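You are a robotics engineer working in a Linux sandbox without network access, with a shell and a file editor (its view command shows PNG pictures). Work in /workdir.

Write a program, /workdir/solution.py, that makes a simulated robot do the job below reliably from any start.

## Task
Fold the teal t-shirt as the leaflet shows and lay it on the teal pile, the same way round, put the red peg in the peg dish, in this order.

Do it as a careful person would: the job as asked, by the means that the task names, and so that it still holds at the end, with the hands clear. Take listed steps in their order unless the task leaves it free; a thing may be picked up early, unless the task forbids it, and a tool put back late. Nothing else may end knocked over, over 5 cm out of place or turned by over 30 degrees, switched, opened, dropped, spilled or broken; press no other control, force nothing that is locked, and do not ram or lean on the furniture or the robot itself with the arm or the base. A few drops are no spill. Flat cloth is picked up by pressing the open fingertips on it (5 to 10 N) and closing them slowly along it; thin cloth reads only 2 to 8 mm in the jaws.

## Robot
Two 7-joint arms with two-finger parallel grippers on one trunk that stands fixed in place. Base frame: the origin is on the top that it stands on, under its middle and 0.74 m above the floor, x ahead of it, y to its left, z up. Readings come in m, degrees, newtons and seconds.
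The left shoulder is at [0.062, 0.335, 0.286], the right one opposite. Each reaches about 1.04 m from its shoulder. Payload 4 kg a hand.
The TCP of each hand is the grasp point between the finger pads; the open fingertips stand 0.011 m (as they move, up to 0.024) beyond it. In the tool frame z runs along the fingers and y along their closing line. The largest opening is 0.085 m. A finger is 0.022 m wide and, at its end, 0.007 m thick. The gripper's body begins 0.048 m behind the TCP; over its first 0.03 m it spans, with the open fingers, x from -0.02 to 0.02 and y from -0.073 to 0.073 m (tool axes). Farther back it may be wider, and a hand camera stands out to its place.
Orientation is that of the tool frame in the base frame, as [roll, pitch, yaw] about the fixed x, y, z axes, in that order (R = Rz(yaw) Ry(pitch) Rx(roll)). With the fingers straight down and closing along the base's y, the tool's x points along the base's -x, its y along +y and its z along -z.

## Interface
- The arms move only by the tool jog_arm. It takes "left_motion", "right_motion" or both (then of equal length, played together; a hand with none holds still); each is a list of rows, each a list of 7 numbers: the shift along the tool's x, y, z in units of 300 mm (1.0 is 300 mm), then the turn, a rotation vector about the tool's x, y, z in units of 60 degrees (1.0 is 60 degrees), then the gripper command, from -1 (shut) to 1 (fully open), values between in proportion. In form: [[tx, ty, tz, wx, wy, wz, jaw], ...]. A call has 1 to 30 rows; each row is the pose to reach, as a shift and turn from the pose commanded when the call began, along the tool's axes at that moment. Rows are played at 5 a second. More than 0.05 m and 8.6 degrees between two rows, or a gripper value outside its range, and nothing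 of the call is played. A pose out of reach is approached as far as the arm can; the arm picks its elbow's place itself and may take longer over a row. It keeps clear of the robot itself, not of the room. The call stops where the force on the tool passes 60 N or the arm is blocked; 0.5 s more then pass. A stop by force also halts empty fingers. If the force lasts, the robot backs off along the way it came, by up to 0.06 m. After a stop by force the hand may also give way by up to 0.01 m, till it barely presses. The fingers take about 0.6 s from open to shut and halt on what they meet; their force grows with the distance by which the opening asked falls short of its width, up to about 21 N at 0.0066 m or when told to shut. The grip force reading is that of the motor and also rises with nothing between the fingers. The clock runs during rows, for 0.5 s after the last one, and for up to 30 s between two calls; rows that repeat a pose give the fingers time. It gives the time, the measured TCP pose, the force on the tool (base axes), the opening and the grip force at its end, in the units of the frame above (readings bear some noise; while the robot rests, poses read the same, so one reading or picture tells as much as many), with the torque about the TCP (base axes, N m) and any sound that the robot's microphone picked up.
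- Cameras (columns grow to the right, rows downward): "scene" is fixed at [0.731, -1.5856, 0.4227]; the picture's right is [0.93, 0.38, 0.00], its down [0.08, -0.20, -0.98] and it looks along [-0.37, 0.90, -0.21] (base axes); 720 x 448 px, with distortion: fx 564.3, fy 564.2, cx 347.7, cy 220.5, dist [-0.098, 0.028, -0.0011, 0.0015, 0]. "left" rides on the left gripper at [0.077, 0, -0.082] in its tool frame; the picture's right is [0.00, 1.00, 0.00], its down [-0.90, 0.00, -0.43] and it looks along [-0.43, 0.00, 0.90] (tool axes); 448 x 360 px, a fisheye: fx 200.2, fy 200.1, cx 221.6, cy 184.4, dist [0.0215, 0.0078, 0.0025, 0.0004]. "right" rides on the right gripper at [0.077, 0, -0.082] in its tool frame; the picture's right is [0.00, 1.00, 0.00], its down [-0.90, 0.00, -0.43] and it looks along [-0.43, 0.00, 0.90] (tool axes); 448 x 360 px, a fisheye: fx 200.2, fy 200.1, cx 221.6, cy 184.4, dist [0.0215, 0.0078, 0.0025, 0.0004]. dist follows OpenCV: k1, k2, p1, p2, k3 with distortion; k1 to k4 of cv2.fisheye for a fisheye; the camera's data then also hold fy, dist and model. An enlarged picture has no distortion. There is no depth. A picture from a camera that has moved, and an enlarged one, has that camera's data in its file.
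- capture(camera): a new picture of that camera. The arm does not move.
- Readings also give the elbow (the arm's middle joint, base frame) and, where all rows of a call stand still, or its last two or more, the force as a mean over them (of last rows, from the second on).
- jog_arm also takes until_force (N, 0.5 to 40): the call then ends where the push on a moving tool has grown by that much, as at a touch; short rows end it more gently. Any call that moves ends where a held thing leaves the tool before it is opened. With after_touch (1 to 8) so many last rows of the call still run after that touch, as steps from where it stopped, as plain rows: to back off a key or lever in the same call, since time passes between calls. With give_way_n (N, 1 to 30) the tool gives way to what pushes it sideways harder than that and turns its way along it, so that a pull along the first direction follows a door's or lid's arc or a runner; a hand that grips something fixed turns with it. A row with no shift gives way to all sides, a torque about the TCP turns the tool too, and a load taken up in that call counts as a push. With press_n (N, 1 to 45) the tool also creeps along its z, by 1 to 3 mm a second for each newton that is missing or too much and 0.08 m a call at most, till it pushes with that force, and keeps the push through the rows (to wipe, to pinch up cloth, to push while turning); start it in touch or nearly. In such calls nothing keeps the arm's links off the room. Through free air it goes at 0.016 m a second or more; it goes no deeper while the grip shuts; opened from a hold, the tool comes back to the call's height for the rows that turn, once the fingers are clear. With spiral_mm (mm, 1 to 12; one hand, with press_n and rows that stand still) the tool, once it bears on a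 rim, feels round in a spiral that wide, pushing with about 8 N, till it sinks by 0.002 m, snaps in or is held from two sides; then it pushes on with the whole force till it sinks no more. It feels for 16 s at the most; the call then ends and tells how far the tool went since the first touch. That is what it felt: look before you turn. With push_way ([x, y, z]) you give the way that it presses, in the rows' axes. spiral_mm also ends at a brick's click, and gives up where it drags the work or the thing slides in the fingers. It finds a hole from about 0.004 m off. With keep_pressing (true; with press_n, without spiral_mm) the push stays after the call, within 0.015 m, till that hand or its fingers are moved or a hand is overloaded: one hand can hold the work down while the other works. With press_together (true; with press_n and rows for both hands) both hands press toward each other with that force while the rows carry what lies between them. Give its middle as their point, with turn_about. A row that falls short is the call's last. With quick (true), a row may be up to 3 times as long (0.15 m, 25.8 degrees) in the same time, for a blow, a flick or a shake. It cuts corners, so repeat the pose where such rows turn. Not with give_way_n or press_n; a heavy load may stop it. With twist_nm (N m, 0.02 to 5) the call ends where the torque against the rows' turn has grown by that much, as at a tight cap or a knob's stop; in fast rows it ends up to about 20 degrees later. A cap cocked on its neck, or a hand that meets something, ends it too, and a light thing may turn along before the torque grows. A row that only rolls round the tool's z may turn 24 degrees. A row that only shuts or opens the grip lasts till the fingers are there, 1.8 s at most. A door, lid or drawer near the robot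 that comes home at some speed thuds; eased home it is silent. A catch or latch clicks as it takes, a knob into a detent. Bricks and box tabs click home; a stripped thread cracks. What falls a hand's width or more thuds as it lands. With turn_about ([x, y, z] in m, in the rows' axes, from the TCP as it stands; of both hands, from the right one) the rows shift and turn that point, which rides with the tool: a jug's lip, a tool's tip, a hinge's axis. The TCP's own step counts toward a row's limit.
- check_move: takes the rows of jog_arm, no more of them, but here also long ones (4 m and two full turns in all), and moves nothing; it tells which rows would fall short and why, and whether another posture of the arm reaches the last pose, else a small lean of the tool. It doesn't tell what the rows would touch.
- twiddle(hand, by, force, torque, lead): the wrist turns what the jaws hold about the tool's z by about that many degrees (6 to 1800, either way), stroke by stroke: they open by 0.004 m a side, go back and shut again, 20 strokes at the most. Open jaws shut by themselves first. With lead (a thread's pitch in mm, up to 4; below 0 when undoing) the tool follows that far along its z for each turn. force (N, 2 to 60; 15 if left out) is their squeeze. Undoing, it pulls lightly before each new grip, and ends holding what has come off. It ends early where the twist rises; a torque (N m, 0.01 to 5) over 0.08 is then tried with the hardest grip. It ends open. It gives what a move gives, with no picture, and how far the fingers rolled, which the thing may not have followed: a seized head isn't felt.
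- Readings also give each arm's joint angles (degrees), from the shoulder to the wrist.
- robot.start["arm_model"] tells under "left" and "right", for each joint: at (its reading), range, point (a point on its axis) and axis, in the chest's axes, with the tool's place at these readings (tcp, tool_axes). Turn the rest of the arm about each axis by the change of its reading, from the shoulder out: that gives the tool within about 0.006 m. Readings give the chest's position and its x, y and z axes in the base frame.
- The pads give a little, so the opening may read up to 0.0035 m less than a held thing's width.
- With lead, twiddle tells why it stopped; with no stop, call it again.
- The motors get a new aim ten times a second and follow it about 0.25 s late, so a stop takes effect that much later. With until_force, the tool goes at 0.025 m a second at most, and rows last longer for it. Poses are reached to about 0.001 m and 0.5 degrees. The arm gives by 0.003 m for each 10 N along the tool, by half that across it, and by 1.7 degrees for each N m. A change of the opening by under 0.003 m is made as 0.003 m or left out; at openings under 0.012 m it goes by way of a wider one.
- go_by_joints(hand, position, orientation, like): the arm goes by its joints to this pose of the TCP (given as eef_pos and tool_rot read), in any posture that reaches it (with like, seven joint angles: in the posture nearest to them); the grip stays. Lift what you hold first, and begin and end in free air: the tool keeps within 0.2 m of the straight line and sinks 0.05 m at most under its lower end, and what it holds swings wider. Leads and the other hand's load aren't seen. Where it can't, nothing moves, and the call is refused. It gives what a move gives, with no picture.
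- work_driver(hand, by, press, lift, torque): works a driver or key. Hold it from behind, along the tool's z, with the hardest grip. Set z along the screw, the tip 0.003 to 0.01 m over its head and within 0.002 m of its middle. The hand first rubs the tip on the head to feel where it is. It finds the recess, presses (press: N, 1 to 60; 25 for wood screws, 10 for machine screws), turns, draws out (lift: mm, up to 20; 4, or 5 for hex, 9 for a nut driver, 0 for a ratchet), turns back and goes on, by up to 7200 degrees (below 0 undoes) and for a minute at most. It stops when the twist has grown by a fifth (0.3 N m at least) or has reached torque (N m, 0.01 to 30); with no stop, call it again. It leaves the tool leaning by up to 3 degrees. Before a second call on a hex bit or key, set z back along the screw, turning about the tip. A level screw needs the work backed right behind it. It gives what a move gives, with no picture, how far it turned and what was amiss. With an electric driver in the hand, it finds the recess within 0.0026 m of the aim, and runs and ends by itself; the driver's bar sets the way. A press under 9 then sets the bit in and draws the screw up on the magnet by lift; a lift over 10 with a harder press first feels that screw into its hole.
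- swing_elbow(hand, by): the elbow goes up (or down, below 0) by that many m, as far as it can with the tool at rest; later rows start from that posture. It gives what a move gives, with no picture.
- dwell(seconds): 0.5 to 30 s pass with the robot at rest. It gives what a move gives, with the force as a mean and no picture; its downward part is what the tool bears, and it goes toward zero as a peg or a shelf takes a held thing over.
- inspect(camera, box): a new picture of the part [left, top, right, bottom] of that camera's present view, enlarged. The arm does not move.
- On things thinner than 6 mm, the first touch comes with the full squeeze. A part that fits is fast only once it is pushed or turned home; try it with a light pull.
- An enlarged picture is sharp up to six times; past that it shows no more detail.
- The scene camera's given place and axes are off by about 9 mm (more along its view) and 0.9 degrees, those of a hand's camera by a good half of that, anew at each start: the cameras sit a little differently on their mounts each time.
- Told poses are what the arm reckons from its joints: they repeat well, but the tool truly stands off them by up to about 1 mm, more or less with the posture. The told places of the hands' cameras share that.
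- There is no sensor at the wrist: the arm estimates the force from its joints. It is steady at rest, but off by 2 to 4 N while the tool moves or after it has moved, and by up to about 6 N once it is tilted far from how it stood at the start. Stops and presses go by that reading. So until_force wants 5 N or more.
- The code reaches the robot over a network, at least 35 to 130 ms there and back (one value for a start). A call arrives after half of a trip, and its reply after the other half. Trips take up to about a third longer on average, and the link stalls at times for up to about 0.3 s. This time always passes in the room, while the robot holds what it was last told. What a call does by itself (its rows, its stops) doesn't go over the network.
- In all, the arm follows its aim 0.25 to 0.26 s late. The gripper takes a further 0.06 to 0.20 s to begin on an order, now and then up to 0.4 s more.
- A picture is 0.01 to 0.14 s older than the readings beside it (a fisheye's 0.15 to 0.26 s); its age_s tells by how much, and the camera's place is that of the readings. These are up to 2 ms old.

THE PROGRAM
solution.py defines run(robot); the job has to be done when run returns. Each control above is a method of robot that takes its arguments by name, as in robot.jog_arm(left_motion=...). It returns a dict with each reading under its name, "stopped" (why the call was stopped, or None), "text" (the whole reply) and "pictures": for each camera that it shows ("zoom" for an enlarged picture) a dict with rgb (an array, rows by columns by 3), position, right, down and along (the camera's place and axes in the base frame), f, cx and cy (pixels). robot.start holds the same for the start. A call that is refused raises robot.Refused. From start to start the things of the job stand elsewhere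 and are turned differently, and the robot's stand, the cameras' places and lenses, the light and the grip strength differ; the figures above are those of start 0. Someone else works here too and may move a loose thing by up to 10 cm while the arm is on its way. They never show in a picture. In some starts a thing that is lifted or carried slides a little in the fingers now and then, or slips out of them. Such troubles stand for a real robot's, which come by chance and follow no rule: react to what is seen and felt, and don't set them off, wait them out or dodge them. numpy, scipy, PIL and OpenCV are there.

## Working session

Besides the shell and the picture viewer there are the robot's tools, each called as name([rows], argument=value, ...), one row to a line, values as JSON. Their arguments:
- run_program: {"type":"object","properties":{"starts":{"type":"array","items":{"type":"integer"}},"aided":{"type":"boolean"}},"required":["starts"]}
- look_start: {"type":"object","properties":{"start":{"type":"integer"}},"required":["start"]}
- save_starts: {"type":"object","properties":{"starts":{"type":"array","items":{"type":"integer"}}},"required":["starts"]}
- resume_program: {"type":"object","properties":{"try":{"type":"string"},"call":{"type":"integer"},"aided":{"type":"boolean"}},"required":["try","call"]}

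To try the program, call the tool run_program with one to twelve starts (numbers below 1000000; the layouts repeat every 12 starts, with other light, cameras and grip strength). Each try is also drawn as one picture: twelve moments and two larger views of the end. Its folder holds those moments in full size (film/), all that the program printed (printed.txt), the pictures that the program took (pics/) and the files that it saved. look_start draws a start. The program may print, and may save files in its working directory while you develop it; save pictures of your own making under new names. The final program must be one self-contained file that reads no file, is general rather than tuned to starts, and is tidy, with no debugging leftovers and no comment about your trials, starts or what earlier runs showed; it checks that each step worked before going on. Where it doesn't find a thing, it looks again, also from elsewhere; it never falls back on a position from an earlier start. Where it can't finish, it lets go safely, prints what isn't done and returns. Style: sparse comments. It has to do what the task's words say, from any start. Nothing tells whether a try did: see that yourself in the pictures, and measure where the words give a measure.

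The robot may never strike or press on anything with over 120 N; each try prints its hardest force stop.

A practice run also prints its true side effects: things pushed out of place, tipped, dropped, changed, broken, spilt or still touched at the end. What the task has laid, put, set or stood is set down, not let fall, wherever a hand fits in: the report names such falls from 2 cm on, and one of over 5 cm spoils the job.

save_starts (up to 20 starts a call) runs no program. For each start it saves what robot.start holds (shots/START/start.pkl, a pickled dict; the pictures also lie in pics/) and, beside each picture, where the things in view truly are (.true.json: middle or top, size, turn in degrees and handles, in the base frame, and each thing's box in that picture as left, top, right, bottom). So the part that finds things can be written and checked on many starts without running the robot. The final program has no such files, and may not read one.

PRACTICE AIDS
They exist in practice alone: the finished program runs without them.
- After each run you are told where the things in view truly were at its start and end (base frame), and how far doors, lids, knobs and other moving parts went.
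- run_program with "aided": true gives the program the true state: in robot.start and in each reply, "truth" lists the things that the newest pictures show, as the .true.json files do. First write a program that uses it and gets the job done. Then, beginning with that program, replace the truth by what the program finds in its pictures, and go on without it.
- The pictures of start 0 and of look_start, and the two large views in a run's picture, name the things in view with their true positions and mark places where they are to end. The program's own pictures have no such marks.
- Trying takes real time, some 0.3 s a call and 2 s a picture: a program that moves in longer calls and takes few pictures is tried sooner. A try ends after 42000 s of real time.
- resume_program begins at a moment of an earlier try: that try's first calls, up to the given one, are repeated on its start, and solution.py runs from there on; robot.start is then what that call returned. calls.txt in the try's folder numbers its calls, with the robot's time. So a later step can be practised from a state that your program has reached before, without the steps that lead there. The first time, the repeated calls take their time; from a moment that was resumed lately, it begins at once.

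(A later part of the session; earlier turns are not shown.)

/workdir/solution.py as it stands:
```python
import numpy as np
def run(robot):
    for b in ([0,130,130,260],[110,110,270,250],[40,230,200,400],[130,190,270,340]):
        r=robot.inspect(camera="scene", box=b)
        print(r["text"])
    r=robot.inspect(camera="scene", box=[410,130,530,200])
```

View /workdir/pics/z.png

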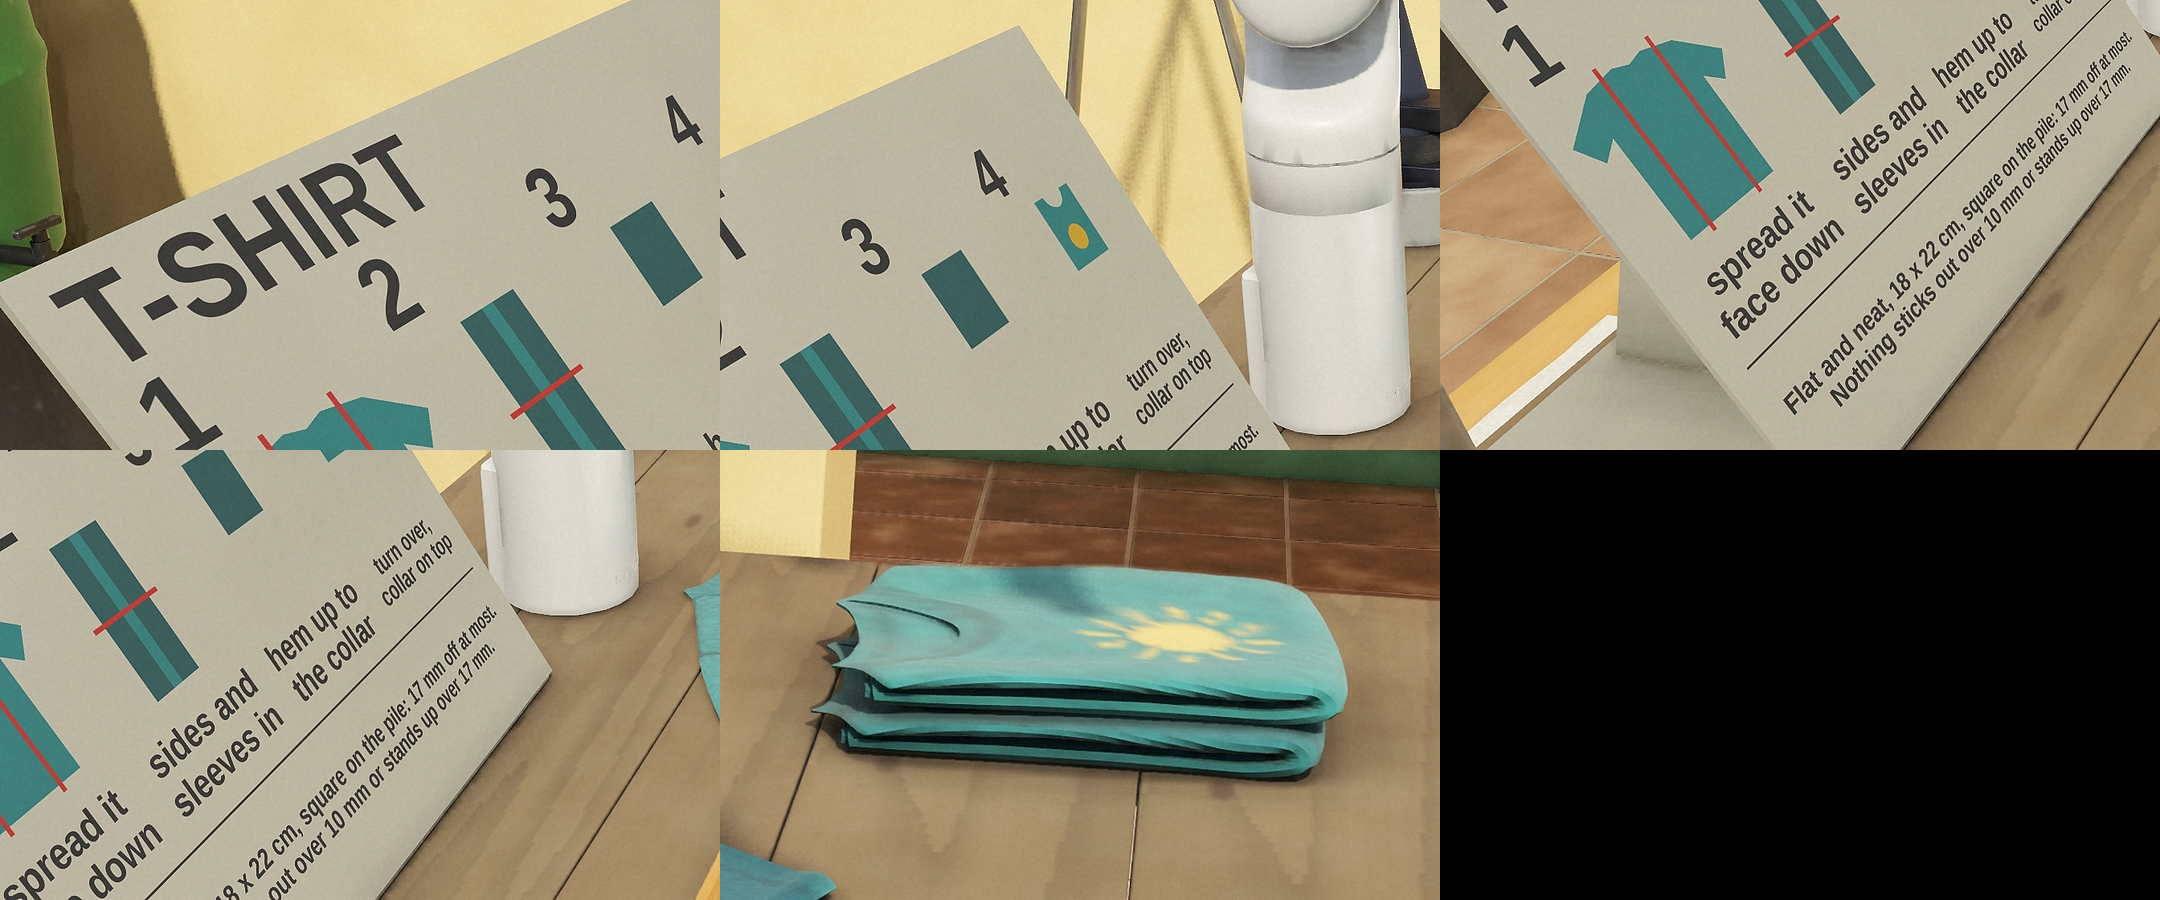

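```bash
cd /workdir; mkdir -p dev; cat > dev/lib0.py <<'E'
import time
import numpy as np, cv2
from scipy.spatial.transform import Rotation as Rot, Slerp
np.set_printoptions(precision=4, suppress=True, linewidth=200)
DOWN = Rot.from_euler("xyz",[180,0,180],degrees=True)
def ori(yaw=0, lean=0, lean_dir=0):
    """fingers down, turned by yaw about z; then tips lean toward lean_dir by lean"""
    a=np.radians(lean_dir)
    ax=np.array([np.sin(a),-np.cos(a),0])
    return Rot.from_rotvec(ax*np.radians(lean))*Rot.from_euler("z",yaw,degrees=True)*DOWN
def jaw_of(w): return float(np.clip(w/0.085*2-1,-1,1))
class Bot:
    def __init__(s,robot):
        s.r=robot; s.last=robot.start; s.jaw={h:(0.085 if robot.start[h+"_width"]>0.08 else (0.0 if robot.start[h+"_width"]<0.012 else robot.start[h+"_width"])) for h in("left","right")}
    def pose(s,h):
        return np.array(s.last[h+"_eef_pos"],float), Rot.from_euler("xyz",s.last[h+"_tool_rot"],degrees=True)
    def rows(s,h,poses):
        p0,R0=s.pose(h)
        return [[*(R0.inv().apply(p-p0)/0.3),*((R0.inv()*R).as_rotvec(degrees=True)/60),jaw_of(w)] for p,R,w in poses]
    def play(s,paths,**kw):
        n=len(next(iter(paths.values())))
        for i in range(0,n,30):
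            a={h+"_motion":[[float(x) for x in r] for r in s.rows(h,P[i:i+30])] for h,P in paths.items()}
            t=time.time()
            s.last=s.r.jog_arm(**a,**kw)
            for h,P in paths.items(): s.jaw[h]=P[i:i+30][-1][2]
            if s.last["stopped"]:
                print("STOP",s.last["stopped"]); break
        return s.last
    def go(s,step=0.04,turn=7.5,hold=0,**kw):
        """left=[(p,R,w),...] waypoints; None keeps"""
        W={h:kw.pop(h) for h in("left","right") if h in kw}
        W={h:(v if isinstance(v,list) else [v]) for h,v in W.items()}
        cur={h:(*s.pose(h),s.jaw[h]) for h in W}
        paths={h:[] for h in W}
        for k in range(len(next(iter(W.values())))):
            nxt={}
            n=1
            for h in W:
                p,R,w=(tuple(W[h][k])+(None,None))[:3]
                nxt[h]=(cur[h][0] if p is None else np.array(p,float), cur[h][1] if R is None else R, cur[h][2] if w is None else w)
                n=max(n,int(np.ceil(np.linalg.norm(nxt[h][0]-cur[h][0])/step)),int(np.ceil(np.degrees((cur[h][1].inv()*nxt[h][1]).magnitude())/turn)))
            for h in W:
                rv=(cur[h][1].inv()*nxt[h][1]).as_rotvec()
                for i in range(1,n+1):
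                    t=i/n
                    paths[h].append((cur[h][0]*(1-t)+nxt[h][0]*t,cur[h][1]*Rot.from_rotvec(rv*t),cur[h][2]*(1-t)+nxt[h][2]*t))
            cur=nxt
        for h in W: paths[h]+= [paths[h][-1]]*hold
        return s.play(paths,**kw)
    def grip(s,n=8,hold=2,**kw):
        W={h:kw.pop(h) for h in("left","right") if h in kw}
        paths={}
        for h,w in W.items():
            p,R=s.pose(h)
            paths[h]=[(p,R,s.jaw[h]+(w-s.jaw[h])*min(1,(i+1)/n)) for i in range(n+hold)]
        return s.play(paths,**kw)
    def show(s,tag=""):
        L=s.last
        print(tag,"t=%.1f"%L["time_s"],*[f"| {h[0]} {np.array(L[h+'_eef_pos'])} {np.array(L[h+'_tool_rot'])} F{np.array(L[h+'_ft_force'])} w={L[h+'_width']} g={L[h+'_gripper_force']}" for h in("left","right")])
    def truth(s,name="teal t-shirt"):
        T=s.last.get("truth") or s.r.start.get("truth")
        if isinstance(T,dict): T=T["things"]
        return [t for t in T if t["name"]==name]
E
cat > dev/mk.sh <<'E'
#!/bin/bash
cat /workdir/dev/lib0.py "$@" > /workdir/solution.py
E
chmod +x dev/mk.sh
cat > dev/e1.py <<'E'
def run(robot):
    b=Bot(robot)
    print(robot.start["truth"])
    r=b.go(left=([0.35,0.12,0.35],ori(0,-25.5,0)),right=([0.42,-0.28,0.38],ori(0,-25.5,0)))
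    print(r["text"]); print(r.keys(), r["pictures"].keys())
    r=robot.capture(camera="right"); print(r["text"], r.keys())
    r=robot.capture(camera="left")
    r=robot.inspect(camera="right",box=[0,0,448,360]); print(r["text"])
    r=robot.inspect(camera="right",box=[74,40,374,300]); print(r["text"])
    b.go(right=([0.50,-0.28,0.06],ori(0),0.05))
    b.show()
    r=b.go(right=([0.50,-0.28,0.0],None),until_force=6,step=0.01); b.show(); print(r["text"])
    r=b.grip(right=0,press_n=7,n=12); b.show(); print(r["text"])
    robot.inspect(camera="scene",box=[300,150,580,330])
    robot.capture(camera="right")
    b.go(right=([0.50,-0.28,0.06],None),step=0.02); b.show()
    robot.inspect(camera="scene",box=[300,150,580,330])
    robot.capture(camera="right")
    b.go(right=([0.50,-0.28,0.2],None),step=0.02); b.show()
    robot.inspect(camera="scene",box=[300,100,580,330])
    robot.capture(camera="right")
E
dev/mk.sh dev/e1.py
```

```text
(no output)
```

run_program(starts=[3], aided=true)

```text
start 3: the program ran to its end; ended at 16 s after 16 calls; force stops 0; side effects: child tee is still touched; picture: runs/005_start3/film.png
truly, at the start (base frame, m): teal t-shirt middle [0.358, -0.275, 0.002], its own corners (two of the hem, then the upper outer ends) [[0.583, -0.45, 0.002], [0.595, -0.117, 0.002], [0.253, -0.019, 0.002], [0.234, -0.523, 0.003]], the middle of its top edge [0.155, -0.267, 0.002], 100% lying open; red peg middle [0.165, 0.018, 0.008], turned 167.0 degrees; peg dish middle [0.098, 0.151, 0.018], turned 89.0 degrees; folded teal t-shirt middle [0.429, 0.189, 0.031], turned 95.0 degrees; washing basket middle [0.39, -0.71, 0.03], turned 90.0 degrees; folded teal t-shirt middle [0.417, 0.182, 0.01], turned 92.0 degrees
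truly, at the end (base frame, m): teal t-shirt middle [0.419, -0.277, 0.052], its own corners (two of the hem, then the upper outer ends) [[0.586, -0.286, 0.033], [0.58, -0.256, 0.035], [0.381, -0.055, 0.002], [0.364, -0.493, 0.002]], the middle of its top edge [0.229, -0.268, 0.002], 57% lying open; red peg middle [0.165, 0.018, 0.008], turned 167.0 degrees; peg dish middle [0.098, 0.151, 0.018], turned 89.0 degrees; folded teal t-shirt middle [0.429, 0.189, 0.031], turned 95.0 degrees; folded teal t-shirt middle [0.417, 0.182, 0.01], turned 92.0 degrees
 on the row's line, as far along as the tool got
 t=8.3 | l [0.3502 0.1195 0.3498] [ 179.9  -25.6 -179.9] F[0.4 0.3 0.4] w=0.0852 g=0.0 | r [ 0.5002 -0.2797  0.0235] [ 180.    -0.4 -179.8] F[ 0.5 -0.3  4.7] w=0.0504 g=0.2
time_s: 8.3
left_eef_pos: [0.3502, 0.1195, 0.3498]
left_tool_rot: [179.9, -25.6, -179.9]
left_ft_force: [0.4, 0.3, 0.4]
left_moment: [0.12, 0.05, -0.09]
left_width: 0.0852
left_gripper_force: 0.0
left_joint angles: [16.9, 23.6, -14.7, 75.2, -7.4, 103.9, 147.9]
left_elbow: [0.221, 0.287, 0.6719]
right_eef_pos: [0.5002, -0.2797, 0.0235]
right_tool_rot: [180.0, -0.4, -179.8]
right_ft_force: [0.5, -0.3, 4.7]
right_moment: [0.31, 0.1, 0.2]
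right_width: 0.0504
right_gripper_force: 0.2
right_joint angles: [29.9, 45.9, 35.9, 107.6, -40.4, 40.4, -149.9]
right_elbow: [0.3269, -0.1841, 0.5761]
right joints allow a turn about the tool's z of: [50.0, -360.0]
chest position: [-0.0, -0.0, 0.2858]
chest axes: [[1.0, 0.0, 0.0], [0.0, 1.0, 0.0], [0.0, 0.0, 1.0]]
stopped in row 6 (right hand): the force on the tool changed by as much as was asked; the commanded pose now lies on the row's line, as far along as the tool got
 t=11.9 | l [0.3502 0.1195 0.3498] [ 179.9  -25.6 -179.9] F[0.4 0.3 0.4] w=0.0852 g=0.0 | r [ 0.5009 -0.2792  0.0268] [-179.9    0.2 -179.9] F[ 1.8 -1.8  5.8] w=0.0064 g=11.3
time_s: 11.9
left_eef_pos: [0.3502, 0.1195, 0.3498]
left_tool_rot: [179.9, -25.6, -179.9]
left_ft_force: [0.4, 0.3, 0.4]
left_mean force: [0.37, 0.3, 0.29]
left_moment: [0.11, 0.05, -0.1]
left_width: 0.0852
left_gripper_force: 0.0
left_joint angles: [16.9, 23.6, -14.7, 75.2, -7.4, 103.9, 147.9]
left_elbow: [0.221, 0.287, 0.6719]
right_eef_pos: [0.5009, -0.2792, 0.0268]
right_tool_rot: [-179.9, 0.2, -179.9]
right_ft_force: [1.8, -1.8, 5.8]
right_mean force: [0.82, -1.56, 7.72]
right_moment: [0.6, 0.21, -0.06]
right_width: 0.0064
right_gripper_force: 11.3
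right_joint angles: [30.2, 45.3, 36.1, 108.0, -40.5, 40.0, -149.9]
right_elbow: [0.324, -0.1842, 0.579]
right joints allow a turn about the tool's z of: [50.0, -360.0]
chest position: [-0.0, -0.0, 0.2858]
chest axes: [[1.0, 0.0, 0.0001], [0.0, 1.0, 0.0], [-0.0001, 0.0, 1.0]]
 t=13.7 | l [0.3502 0.1195 0.3498] [ 179.9  -25.6 -179.9] F[0.3 0.4 0.3] w=0.0852 g=0.0 | r [ 0.499  -0.2807  0.0584] [-179.9    0.1 -179.9] F[-0.2  0.3  1.9] w=0.0064 g=11.9
 t=16.0 | l [0.3502 0.1195 0.3498] [ 179.9  -25.6 -179.9] F[0.4 0.1 0.3] w=0.0852 g=0.0 | r [ 0.5005 -0.2803  0.1997] [-179.9    0.1 -179.9] F[ 0.9 -0.7  0. ] w=0.0064 g=11.7
```

```bash
cd /workdir; ls runs/005*/pics; cat runs/005*/calls.txt
```

```text
000_left.json
000_left.png
000_right.json
000_right.png
000_scene.json
000_scene.png
002_right.json
002_right.png
003_left.json
003_left.png
004_zoom.json
004_zoom.png
005_zoom.json
005_zoom.png
011_zoom.json
011_zoom.png
012_right.json
012_right.png
014_zoom.json
014_zoom.png
015_right.json
015_right.png
017_zoom.json
017_zoom.png
018_right.json
018_right.png
1 2.5 s jog_arm
2 2.6 s capture
3 2.6 s capture
4 2.7 s inspect
5 2.8 s inspect
6 5.9 s jog_arm
7 8.3 s jog_arm
8 11.9 s jog_arm
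9 11.9 s inspect
10 12.0 s capture
11 13.7 s jog_arm
12 13.8 s inspect
13 13.8 s capture
14 16.0 s jog_arm
15 16.1 s inspect
16 16.1 s capture
```

```bash
cd /workdir; cat > dev/mont.py <<'E'
import cv2,glob,numpy as np,sys
def mont(fs,cols=3,out='/workdir/pics/z.png',W=640):
    ims=[]
    for f in fs:
        i=cv2.imread(f); s=W/i.shape[1]; i=cv2.resize(i,None,fx=s,fy=s,interpolation=cv2.INTER_AREA if s<1 else cv2.INTER_CUBIC)
        cv2.putText(i,f.split('/')[-1],(4,16),0,0.5,(0,0,255),2); ims.append(i)
    while len(ims)%cols: ims.append(ims[0]*0)
    rows=[]
    for k in range(0,len(ims),cols):
        H=max(i.shape[0] for i in ims[k:k+cols])
        rows.append(np.hstack([cv2.copyMakeBorder(i,0,H-i.shape[0],0,W-i.shape[1],0) for i in ims[k:k+cols]]))
    cv2.imwrite(out,np.vstack(rows))
if __name__=="__main__":
    mont(sys.argv[3:],int(sys.argv[1]),W=int(sys.argv[2]))
E
python3 dev/mont.py 3 640 $(ls runs/005*/pics/*png | tail -n +4); head -c 3500 runs/005*/printed.txt; cat runs/005*/pics/00[45]_zoom.json; ls -la --time-style=full-iso runs/005*/pics runs/005*
```

```text
[{'name': 'teal t-shirt', 'centre': [0.358, -0.275, 0.002], 'corners': [[0.595, -0.117, 0.002], [0.253, -0.019, 0.002], [0.234, -0.523, 0.003], [0.583, -0.45, 0.002]], 'top_z': 0.009, 'own_corners': [[0.583, -0.45, 0.002], [0.595, -0.117, 0.002], [0.253, -0.019, 0.002], [0.234, -0.523, 0.003]], 'lies_open': 1.0, 'neck': [0.155, -0.267, 0.002]}, {'name': 'red peg', 'centre': [0.165, 0.018, 0.008], 'size': [0.08, 0.02, 0.016], 'yaw': 167.0, 'tilt': 0, 'foot_top_z': [0.0, 0.016]}, {'name': 'peg dish', 'centre': [0.098, 0.151, 0.018], 'size': [0.124, 0.118, 0.036], 'yaw': 89.0, 'tilt': 0, 'foot_top_z': [0.0, 0.036]}, {'name': 'folded teal t-shirt', 'centre': [0.429, 0.189, 0.031], 'size': [0.189,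 0.229, 0.021], 'yaw': 95.0, 'tilt': 0, 'foot_top_z': [0.021, 0.042]}, {'name': 'washing basket', 'centre': [0.39, -0.71, 0.03], 'size': [0.25, 0.23, 0.06], 'yaw': 90.0, 'tilt': 0, 'foot_top_z': [0.0, 0.06]}, {'name': 'folded teal t-shirt', 'centre': [0.417, 0.182, 0.01], 'size': [0.189, 0.229, 0.021], 'yaw': 92.0, 'tilt': 0, 'foot_top_z': [-0.002, 0.022]}]
time_s: 2.5
left_eef_pos: [0.3503, 0.1196, 0.3498]
left_tool_rot: [179.9, -25.6, -179.9]
left_ft_force: [0.4, 0.2, 0.3]
left_moment: [0.12, 0.06, -0.1]
left_width: 0.0852
left_gripper_force: 0.0
left_joint angles: [16.9, 23.6, -14.7, 75.2, -7.4, 103.9, 147.9]
left_elbow: [0.221, 0.287, 0.6719]
right_eef_pos: [0.4197, -0.2813, 0.3801]
right_tool_rot: [-179.9, -25.3, 179.9]
right_ft_force: [0.7, -0.8, 2.8]
right_moment: [0.24, -0.05, 0.0]
right_width: 0.0852
right_gripper_force: 0.2
right_joint angles: [31.9, 29.4, 48.1, 67.0, -15.9, 117.0, -167.3]
right_elbow: [0.2428, -0.2249, 0.65]
left joints allow a turn about the tool's z of: [30.0, -360.0]
right joints allow a turn about the tool's z of: [10.0, -360.0]
chest position: [-0.0, -0.0, 0.2858]
chest axes: [[1.0, 0.0, 0.0], [0.0, 1.0, 0.0], [0.0, 0.0, 1.0]]
dict_keys(['stopped', 'text', 'time_s', 'left_eef_pos', 'left_tool_rot', 'left_ft_force', 'left_moment', 'left_width', 'left_gripper_force', 'left_joint angles', 'left_elbow', 'right_eef_pos', 'right_tool_rot', 'right_ft_force', 'right_moment', 'right_width', 'right_gripper_force', 'right_joint angles', 'right_elbow', "left joints allow a turn about the tool's z of", "right joints allow a turn about the tool's z of", 'chest position', 'chest axes', 'truth', 'pictures']) dict_keys([])
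taken dict_keys(['stopped', 'text', 'taken', 'truth', 'pictures'])
0.52 times; it has an f, cx and cy of its own
0.98 times; it has an f, cx and cy of its own
 t=5.9 | l [0.3502 0.1195 0.3498] [ 179.9  -25.6 -179.9] F[0.4 0.4 0.2] w=0.0852 g=0.1 | r [ 0.4993 -0.2774  0.0603] [ 180.    -0.3 -179.8] F[ 1.4 -0.1  2.9] w=0.0504 g=0.1
STOP stopped in row 6 (right hand): the force on the tool changed by as much as was asked; the commanded pose now lies on the row's line, as far along as the tool got
 t=8.3 | l [0.3502 0.1195 0.3498] [ 179.9  -25.6 -179.9] F[0.4 0.3 0.4] w=0.0852 g=0.0 | r [ 0.5002 -0.2797  0.0235] [ 180.    -0.4 -179.8] F[ 0.5 -0.3  4.7] w=0.0504 g=0.2
time_s: 8.3
left_eef_pos: [0.3502, 0.1195, 0.3498]
left_tool_rot: [179.9, -25.6, -179.9]
left_ft_force: [0.4, 0.3, 0.4]
left_moment: [0.12, 0.05, -0.09]
left_width: 0.0852
left_gripper_force: 0.0
left_joint angles: [16.9, 23.6, -14.7, 75.2, -7.4, 103.9, 147.9]
left_elbow: [0.221, 0.287, 0.6719]
right_eef_pos: [0.5002, -0.2797, 0.0235]
right_tool_rot: [180.0, -0.4, -179.8]
right_ft_force: [0.5, -0.3, 4.7]
right_moment: [0.31, 0.1, 0.2]
right_width: 0.0504
r{"position": [0.3852, -0.2813, 0.4868], "right": [0.0017, 1.0, -0.0013], "down": [1.0, -0.0017, 0.0041], "along": [0.0041, -0.0013, -1.0], "f": 104.4, "cx": 223.8, "cy": 223.8, "age_s": 0.167}{"position": [0.3852, -0.2813, 0.4868], "right": [0.0017, 1.0, -0.0013], "down": [1.0, -0.0017, 0.0042], "along": [0.0042, -0.0013, -1.0], "f": 196.6, "cx": 218.3, "cy": 252.8, "age_s": 0.183}runs/005_start3:
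total 1220
drwxr-xr-x 4 agent agent    4096 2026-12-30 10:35:14.325795765 +0000 .
drwxr-xr-x 6 agent agent    4096 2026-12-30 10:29:09.513780378 +0000 ..
-rw-r--r-- 1 agent agent     272 1970-01-01 00:00:00.000000000 +0000 calls.txt
drwxr-xr-x 2 agent agent    4096 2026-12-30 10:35:14.313795765 +0000 film
-rw-r--r-- 1 agent agent 1210812 1970-01-01 00:00:00.000000000 +0000 film.png
drwxr-xr-x 2 agent agent    4096 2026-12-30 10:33:37.775526308 +0000 pics
-rw-r--r-- 1 agent agent    5318 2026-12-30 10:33:32.889791487 +0000 printed.txt
-rw-r--r-- 1 agent agent    4465 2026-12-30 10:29:09.522079959 +0000 solution.py

runs/005_start3/pics:
total 4392
drwxr-xr-x 2 agent agent   4096 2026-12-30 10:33:37.775526308 +0000 .
drwxr-xr-x 4 agent agent   4096 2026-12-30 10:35:14.325795765 +0000 ..
-rw-r--r-- 1 agent agent    266 1970-01-01 00:00:00.000000000 +0000 000_left.json
-rw-r--r-- 1 agent agent 268051 1970-01-01 00:00:00.000000000 +0000 000_left.png
-rw-r--r-- 1 agent agent    268 1970-01-01 00:00:00.000000000 +0000 000_right.json
-rw-r--r-- 1 agent agent 247382 1970-01-01 00:00:00.000000000 +0000 000_right.png
-rw-r--r-- 1 agent agent    275 1970-01-01 00:00:00.000000000 +0000 000_scene.json
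-rw-r--r-- 1 agent agent 525607 1970-01-01 00:00:00.000000000 +0000 000_scene.png
-rw-r--r-- 1 agent agent    267 1970-01-01 00:00:00.000000000 +0000 002_right.json
-rw-r--r-- 1 agent agent 253291 1970-01-01 00:00:00.000000000 +0000 002_right.png
-rw-r--r-- 1 agent agent    266 1970-01-01 00:00:00.000000000 +0000 003_left.json
-rw-r--r-- 1 agent agent 270027 1970-01-01 00:00:00.000000000 +0000 003_left.png
-rw-r--r-- 1 agent agent    192 1970-01-01 00:00:00.000000000 +0000 004_zoom.json
-rw-r--r-- 1 agent agent 318229 1970-01-01 00:00:00.000000000 +0000 004_zoom.png
-rw-r--r-- 1 agent agent    192 1970-01-01 00:00:00.000000000 +0000 005_zoom.json
-rw-r--r-- 1 agent agent 310050 1970-01-01 00:00:00.000000000 +0000 005_zoom.png
-rw-r--r-- 1 agent agent    199 1970-01-01 00:00:00.000000000 +0000 011_zoom.json
-rw-r--r-- 1 agent agent 497644 1970-01-01 00:00:00.000000000 +0000 011_zoom.png
-rw-r--r-- 1 agent agent    267 1970-01-01 00:00:00.000000000 +0000 012_right.json
-rw-r--r-- 1 agent agent 235739 1970-01-01 00:00:00.000000000 +0000 012_right.png
-rw-r--r-- 1 agent agent    199 1970-01-01 00:00:00.000000000 +0000 014_zoom.json
-rw-r--r-- 1 agent agent 497352 1970-01-01 00:00:00.000000000 +0000 014_zoom.png
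-rw-r--r-- 1 agent agent    272 1970-01-01 00:00:00.000000000 +0000 015_right.json
-rw-r--r-- 1 agent agent 236681 1970-01-01 00:00:00.000000000 +0000 015_right.png
-rw-r--r-- 1 agent agent    199 1970-01-01 00:00:00.000000000 +0000 017_zoom.json
-rw-r--r-- 1 agent agent 506745 1970-01-01 00:00:00.000000000 +0000 017_zoom.png
-rw-r--r-- 1 agent agent    272 1970-01-01 00:00:00.000000000 +0000 018_right.json
-rw-r--r-- 1 agent agent 249080 1970-01-01 00:00:00.000000000 +0000 018_right.png
```

View /workdir/pics/z.png

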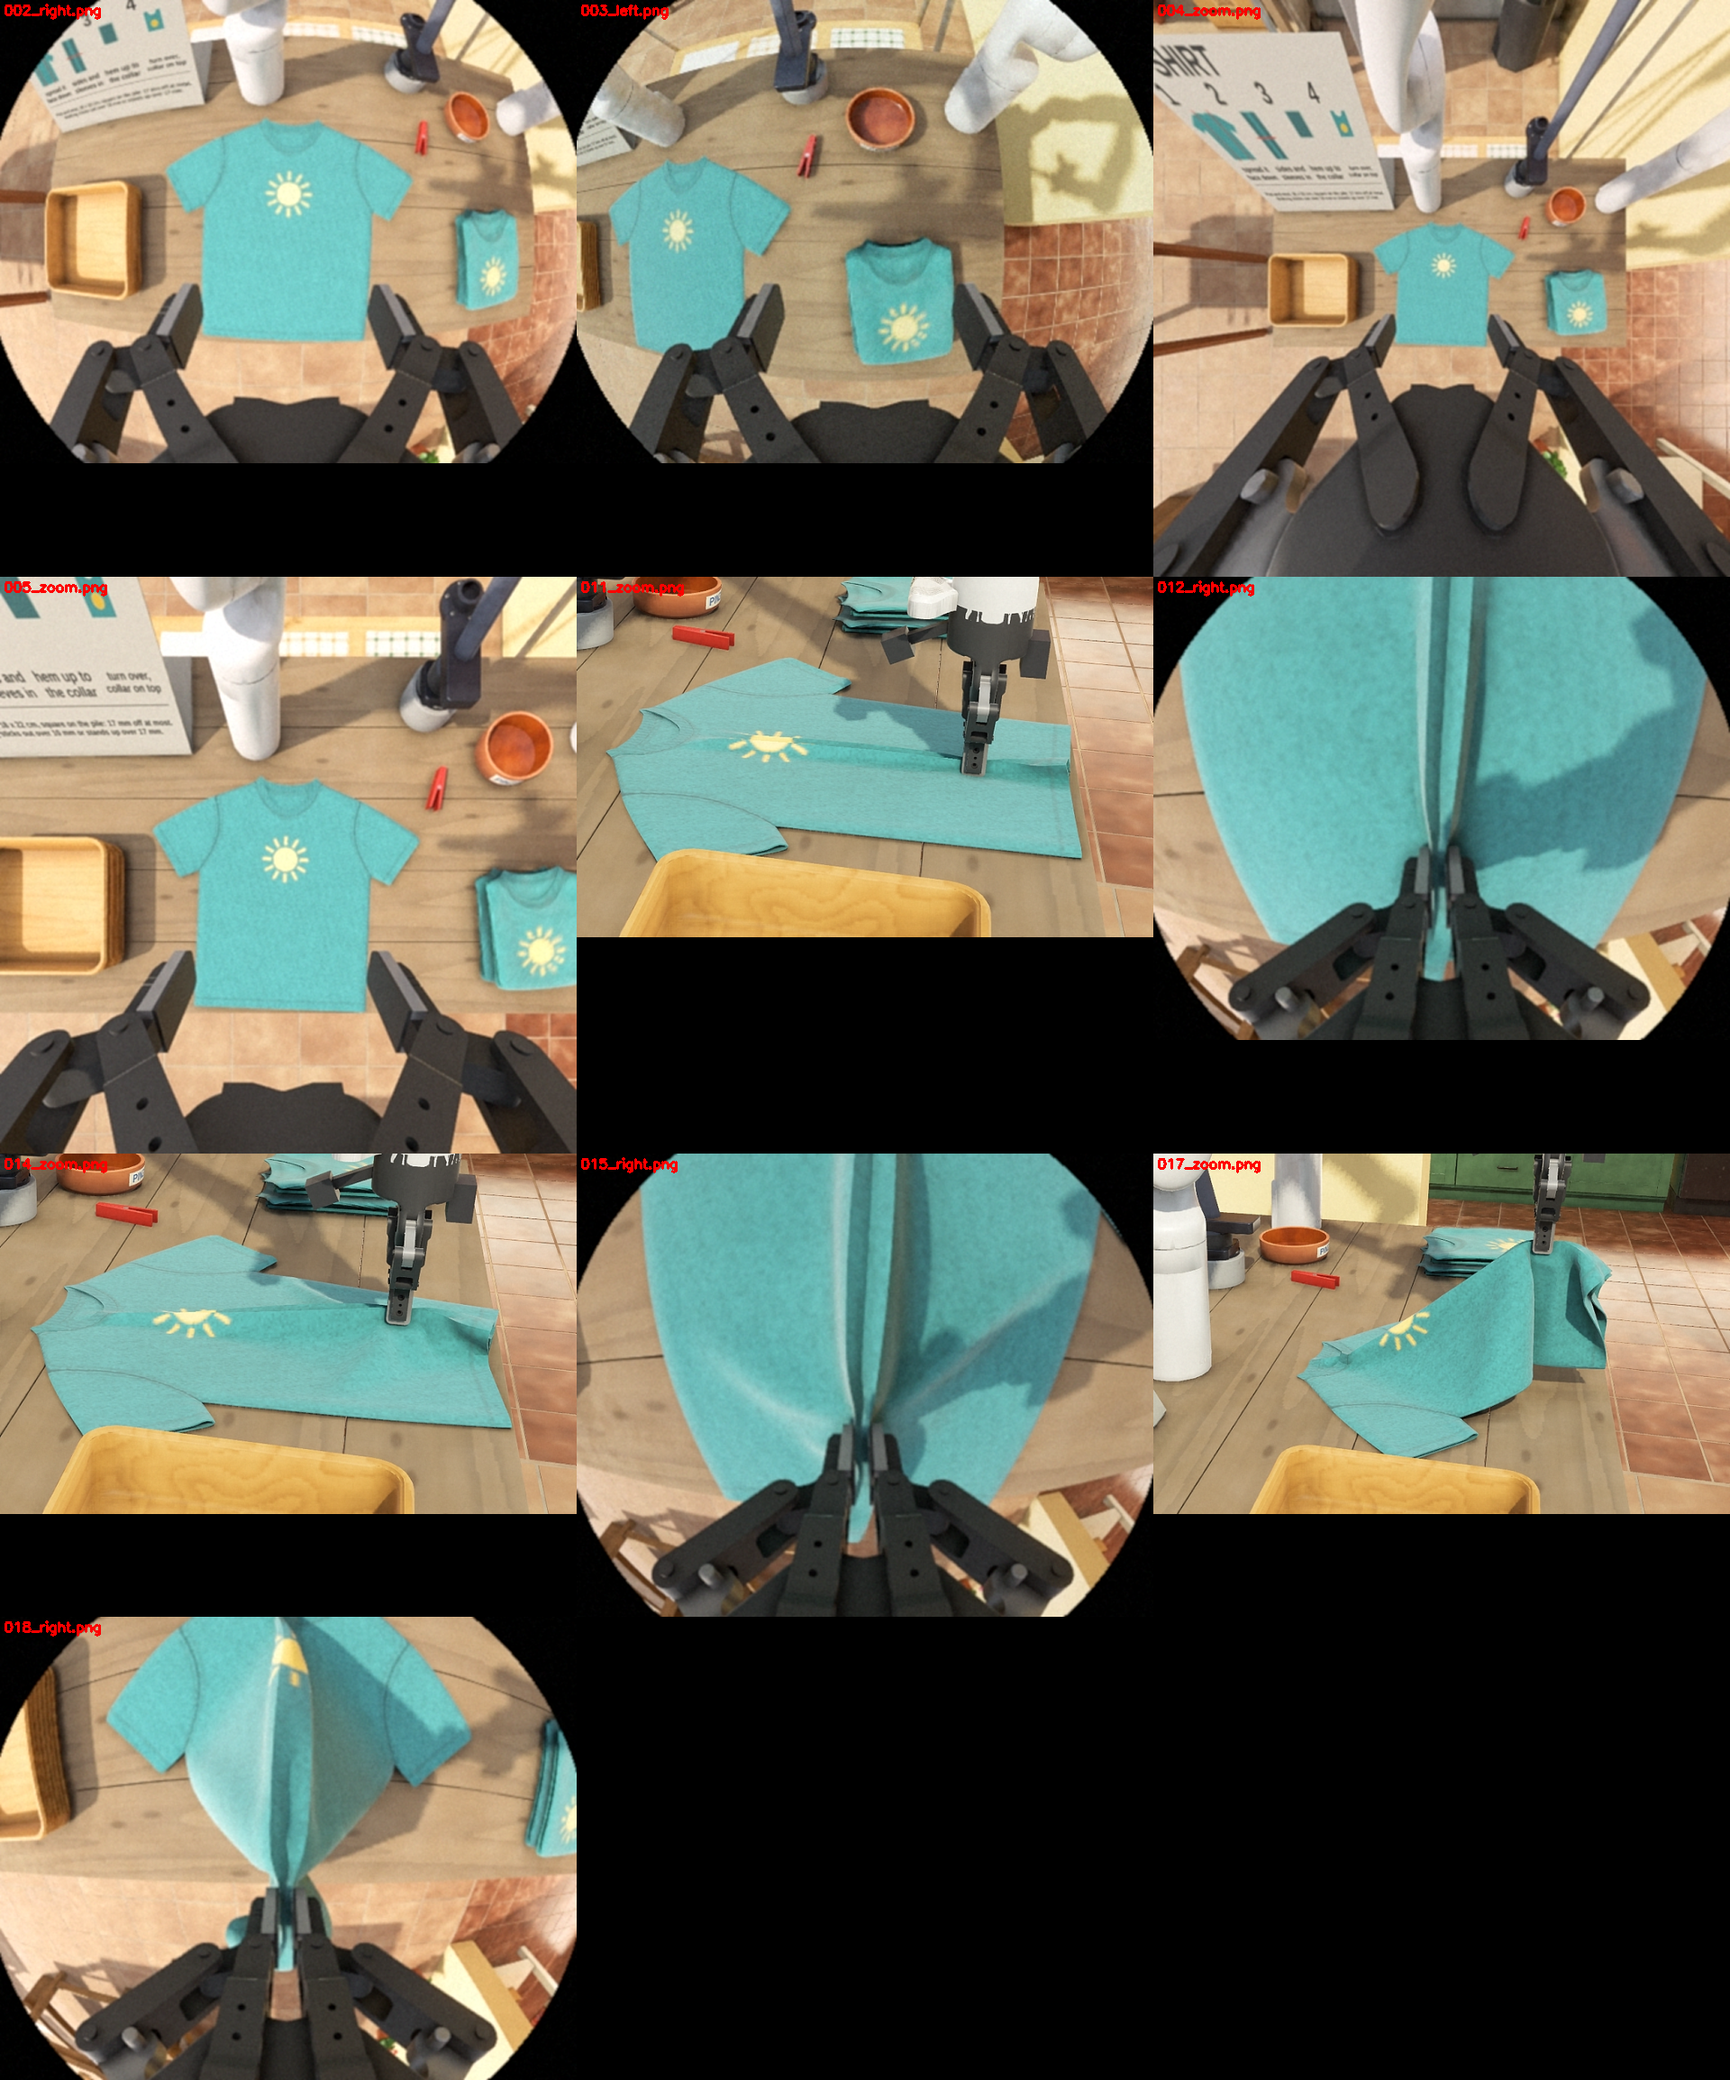

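```bash
which gcc cc g++ clang tcc rustc go as ld; python3 -c "
import pkgutil;print(sorted(m.name for m in pkgutil.iter_modules() if 'site-packages' in str(m.module_finder)))"; lscpu | head -20
cd /workdir; cat > dev/geo.py <<'E'
def project(cam, P):
    P=np.asarray(P,float)-cam["position"]
    x,y,z=P@cam["right"],P@cam["down"],P@cam["along"]
    fy=cam.get("fy",cam["f"])
    if cam.get("model")=="fisheye":
        r=np.hypot(x,y); t=np.arctan2(r,z); k=cam["dist"]
        s=t*(1+k[0]*t**2+k[1]*t**4+k[2]*t**6+k[3]*t**8)/np.maximum(r,1e-9)
        return np.stack([cam["cx"]+cam["f"]*x*s,cam["cy"]+fy*y*s],-1)
    z=np.maximum(z,1e-3); x,y=x/z,y/z
    if cam.get("model")=="radial":
        k1,k2,p1,p2,k3=cam["dist"]; r2=x*x+y*y; s=1+k1*r2+k2*r2**2+k3*r2**3
        x,y=x*s+2*p1*x*y+p2*(r2+2*x*x), y*s+p1*(r2+2*y*y)+2*p2*x*y
    return np.stack([cam["cx"]+cam["f"]*x,cam["cy"]+fy*y],-1)
def scene_zoom(robot,lo,hi):
    cam=robot.start["pictures"].get("scene") if "scene" in robot.start.get("pictures",{}) else None
    if cam is None: cam=SC.setdefault("c",None) or robot.capture(camera="scene")["pictures"]["scene"]; SC["c"]=cam
    uv=project(cam,[[x,y,z] for x in(lo[0],hi[0]) for y in(lo[1],hi[1]) for z in(lo[2],hi[2])])
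    a,c=np.clip(uv.min(0),0,[719,447]),np.clip(uv.max(0),0,[719,447])
    return robot.inspect(camera="scene",box=[int(a[0]),int(a[1]),int(c[0]),int(c[1])])
SC={}
E
cat > dev/e2.py <<'E'
def run(robot):
    b=Bot(robot)
    T=b.truth()[0]; C=np.array(T["own_corners"]); 
    key=round(robot.start["right_eef_pos"][1],3)
    print(key, time.time())
    u=(C[0]+C[1])/2-np.array(T["neck"]); u[2]=0; u/=np.linalg.norm(u); v=np.array([-u[1],u[0],0]); yaw=np.degrees(np.arctan2(u[1],u[0]))
    w,inset={-0.403:(0.05,0.012),-0.414:(0.035,0.022)}.get(key,(0.04,0.0))
    print("w",w,"inset",inset)
    Z=np.array([0,0,1.])
    e=C[1]-u*0.10; e[2]=0
    g=e-v*inset
    b.go(right=(g+Z*0.04,ori(yaw),w),step=0.048); b.show(); print(time.time())
    b.go(right=(g+Z*0.01,None),until_force=5,step=0.01); b.show(); print(time.time())
    b.grip(right=0,press_n=7,n=5,hold=1); b.show(); print(time.time())
    robot.capture(camera="right"); print(time.time())
    b.go(right=[(g+Z*0.07-v*0.02,None),(g+Z*0.08-v*0.07,ori(yaw,15,90+yaw))],step=0.03); b.show(); print(time.time())
    robot.capture(camera="right")
    b.go(right=[(e+Z*0.06-v*0.12,ori(yaw,30,90+yaw)),(e+Z*0.035-v*0.145,ori(yaw,40,90+yaw))],step=0.03); b.show(); print(time.time())
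    robot.capture(camera="right")
    scene_zoom(robot,[0.2,-0.4,0],[0.6,-0.05,0.05]); print(time.time())
    b.grip(right=0.035,n=2,hold=1)
    b.go(right=[(e+Z*0.07-v*0.2,None),(e+Z*0.2-v*0.2,ori(yaw))],step=0.045); b.show(); print(time.time())
    robot.capture(camera="right")
    scene_zoom(robot,[0.2,-0.4,0],[0.6,-0.05,0.05])
E
dev/mk.sh dev/geo.py dev/e2.py
```

```text
['OpenGL', 'PIL', 'absl', 'etils', 'fsspec', 'glfw', 'importlib_resources', 'mujoco', 'numpy', 'scipy', 'typing_extensions', 'zipp']
which: no gcc in (/usr/local/sbin:/usr/local/bin:/usr/sbin:/usr/bin:/sbin:/bin)
which: no cc in (/usr/local/sbin:/usr/local/bin:/usr/sbin:/usr/bin:/sbin:/bin)
which: no g++ in (/usr/local/sbin:/usr/local/bin:/usr/sbin:/usr/bin:/sbin:/bin)
which: no clang in (/usr/local/sbin:/usr/local/bin:/usr/sbin:/usr/bin:/sbin:/bin)
which: no tcc in (/usr/local/sbin:/usr/local/bin:/usr/sbin:/usr/bin:/sbin:/bin)
which: no rustc in (/usr/local/sbin:/usr/local/bin:/usr/sbin:/usr/bin:/sbin:/bin)
which: no go in (/usr/local/sbin:/usr/local/bin:/usr/sbin:/usr/bin:/sbin:/bin)
which: no as in (/usr/local/sbin:/usr/local/bin:/usr/sbin:/usr/bin:/sbin:/bin)
which: no ld in (/usr/local/sbin:/usr/local/bin:/usr/sbin:/usr/bin:/sbin:/bin)
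bash: lscpu: command not found
```

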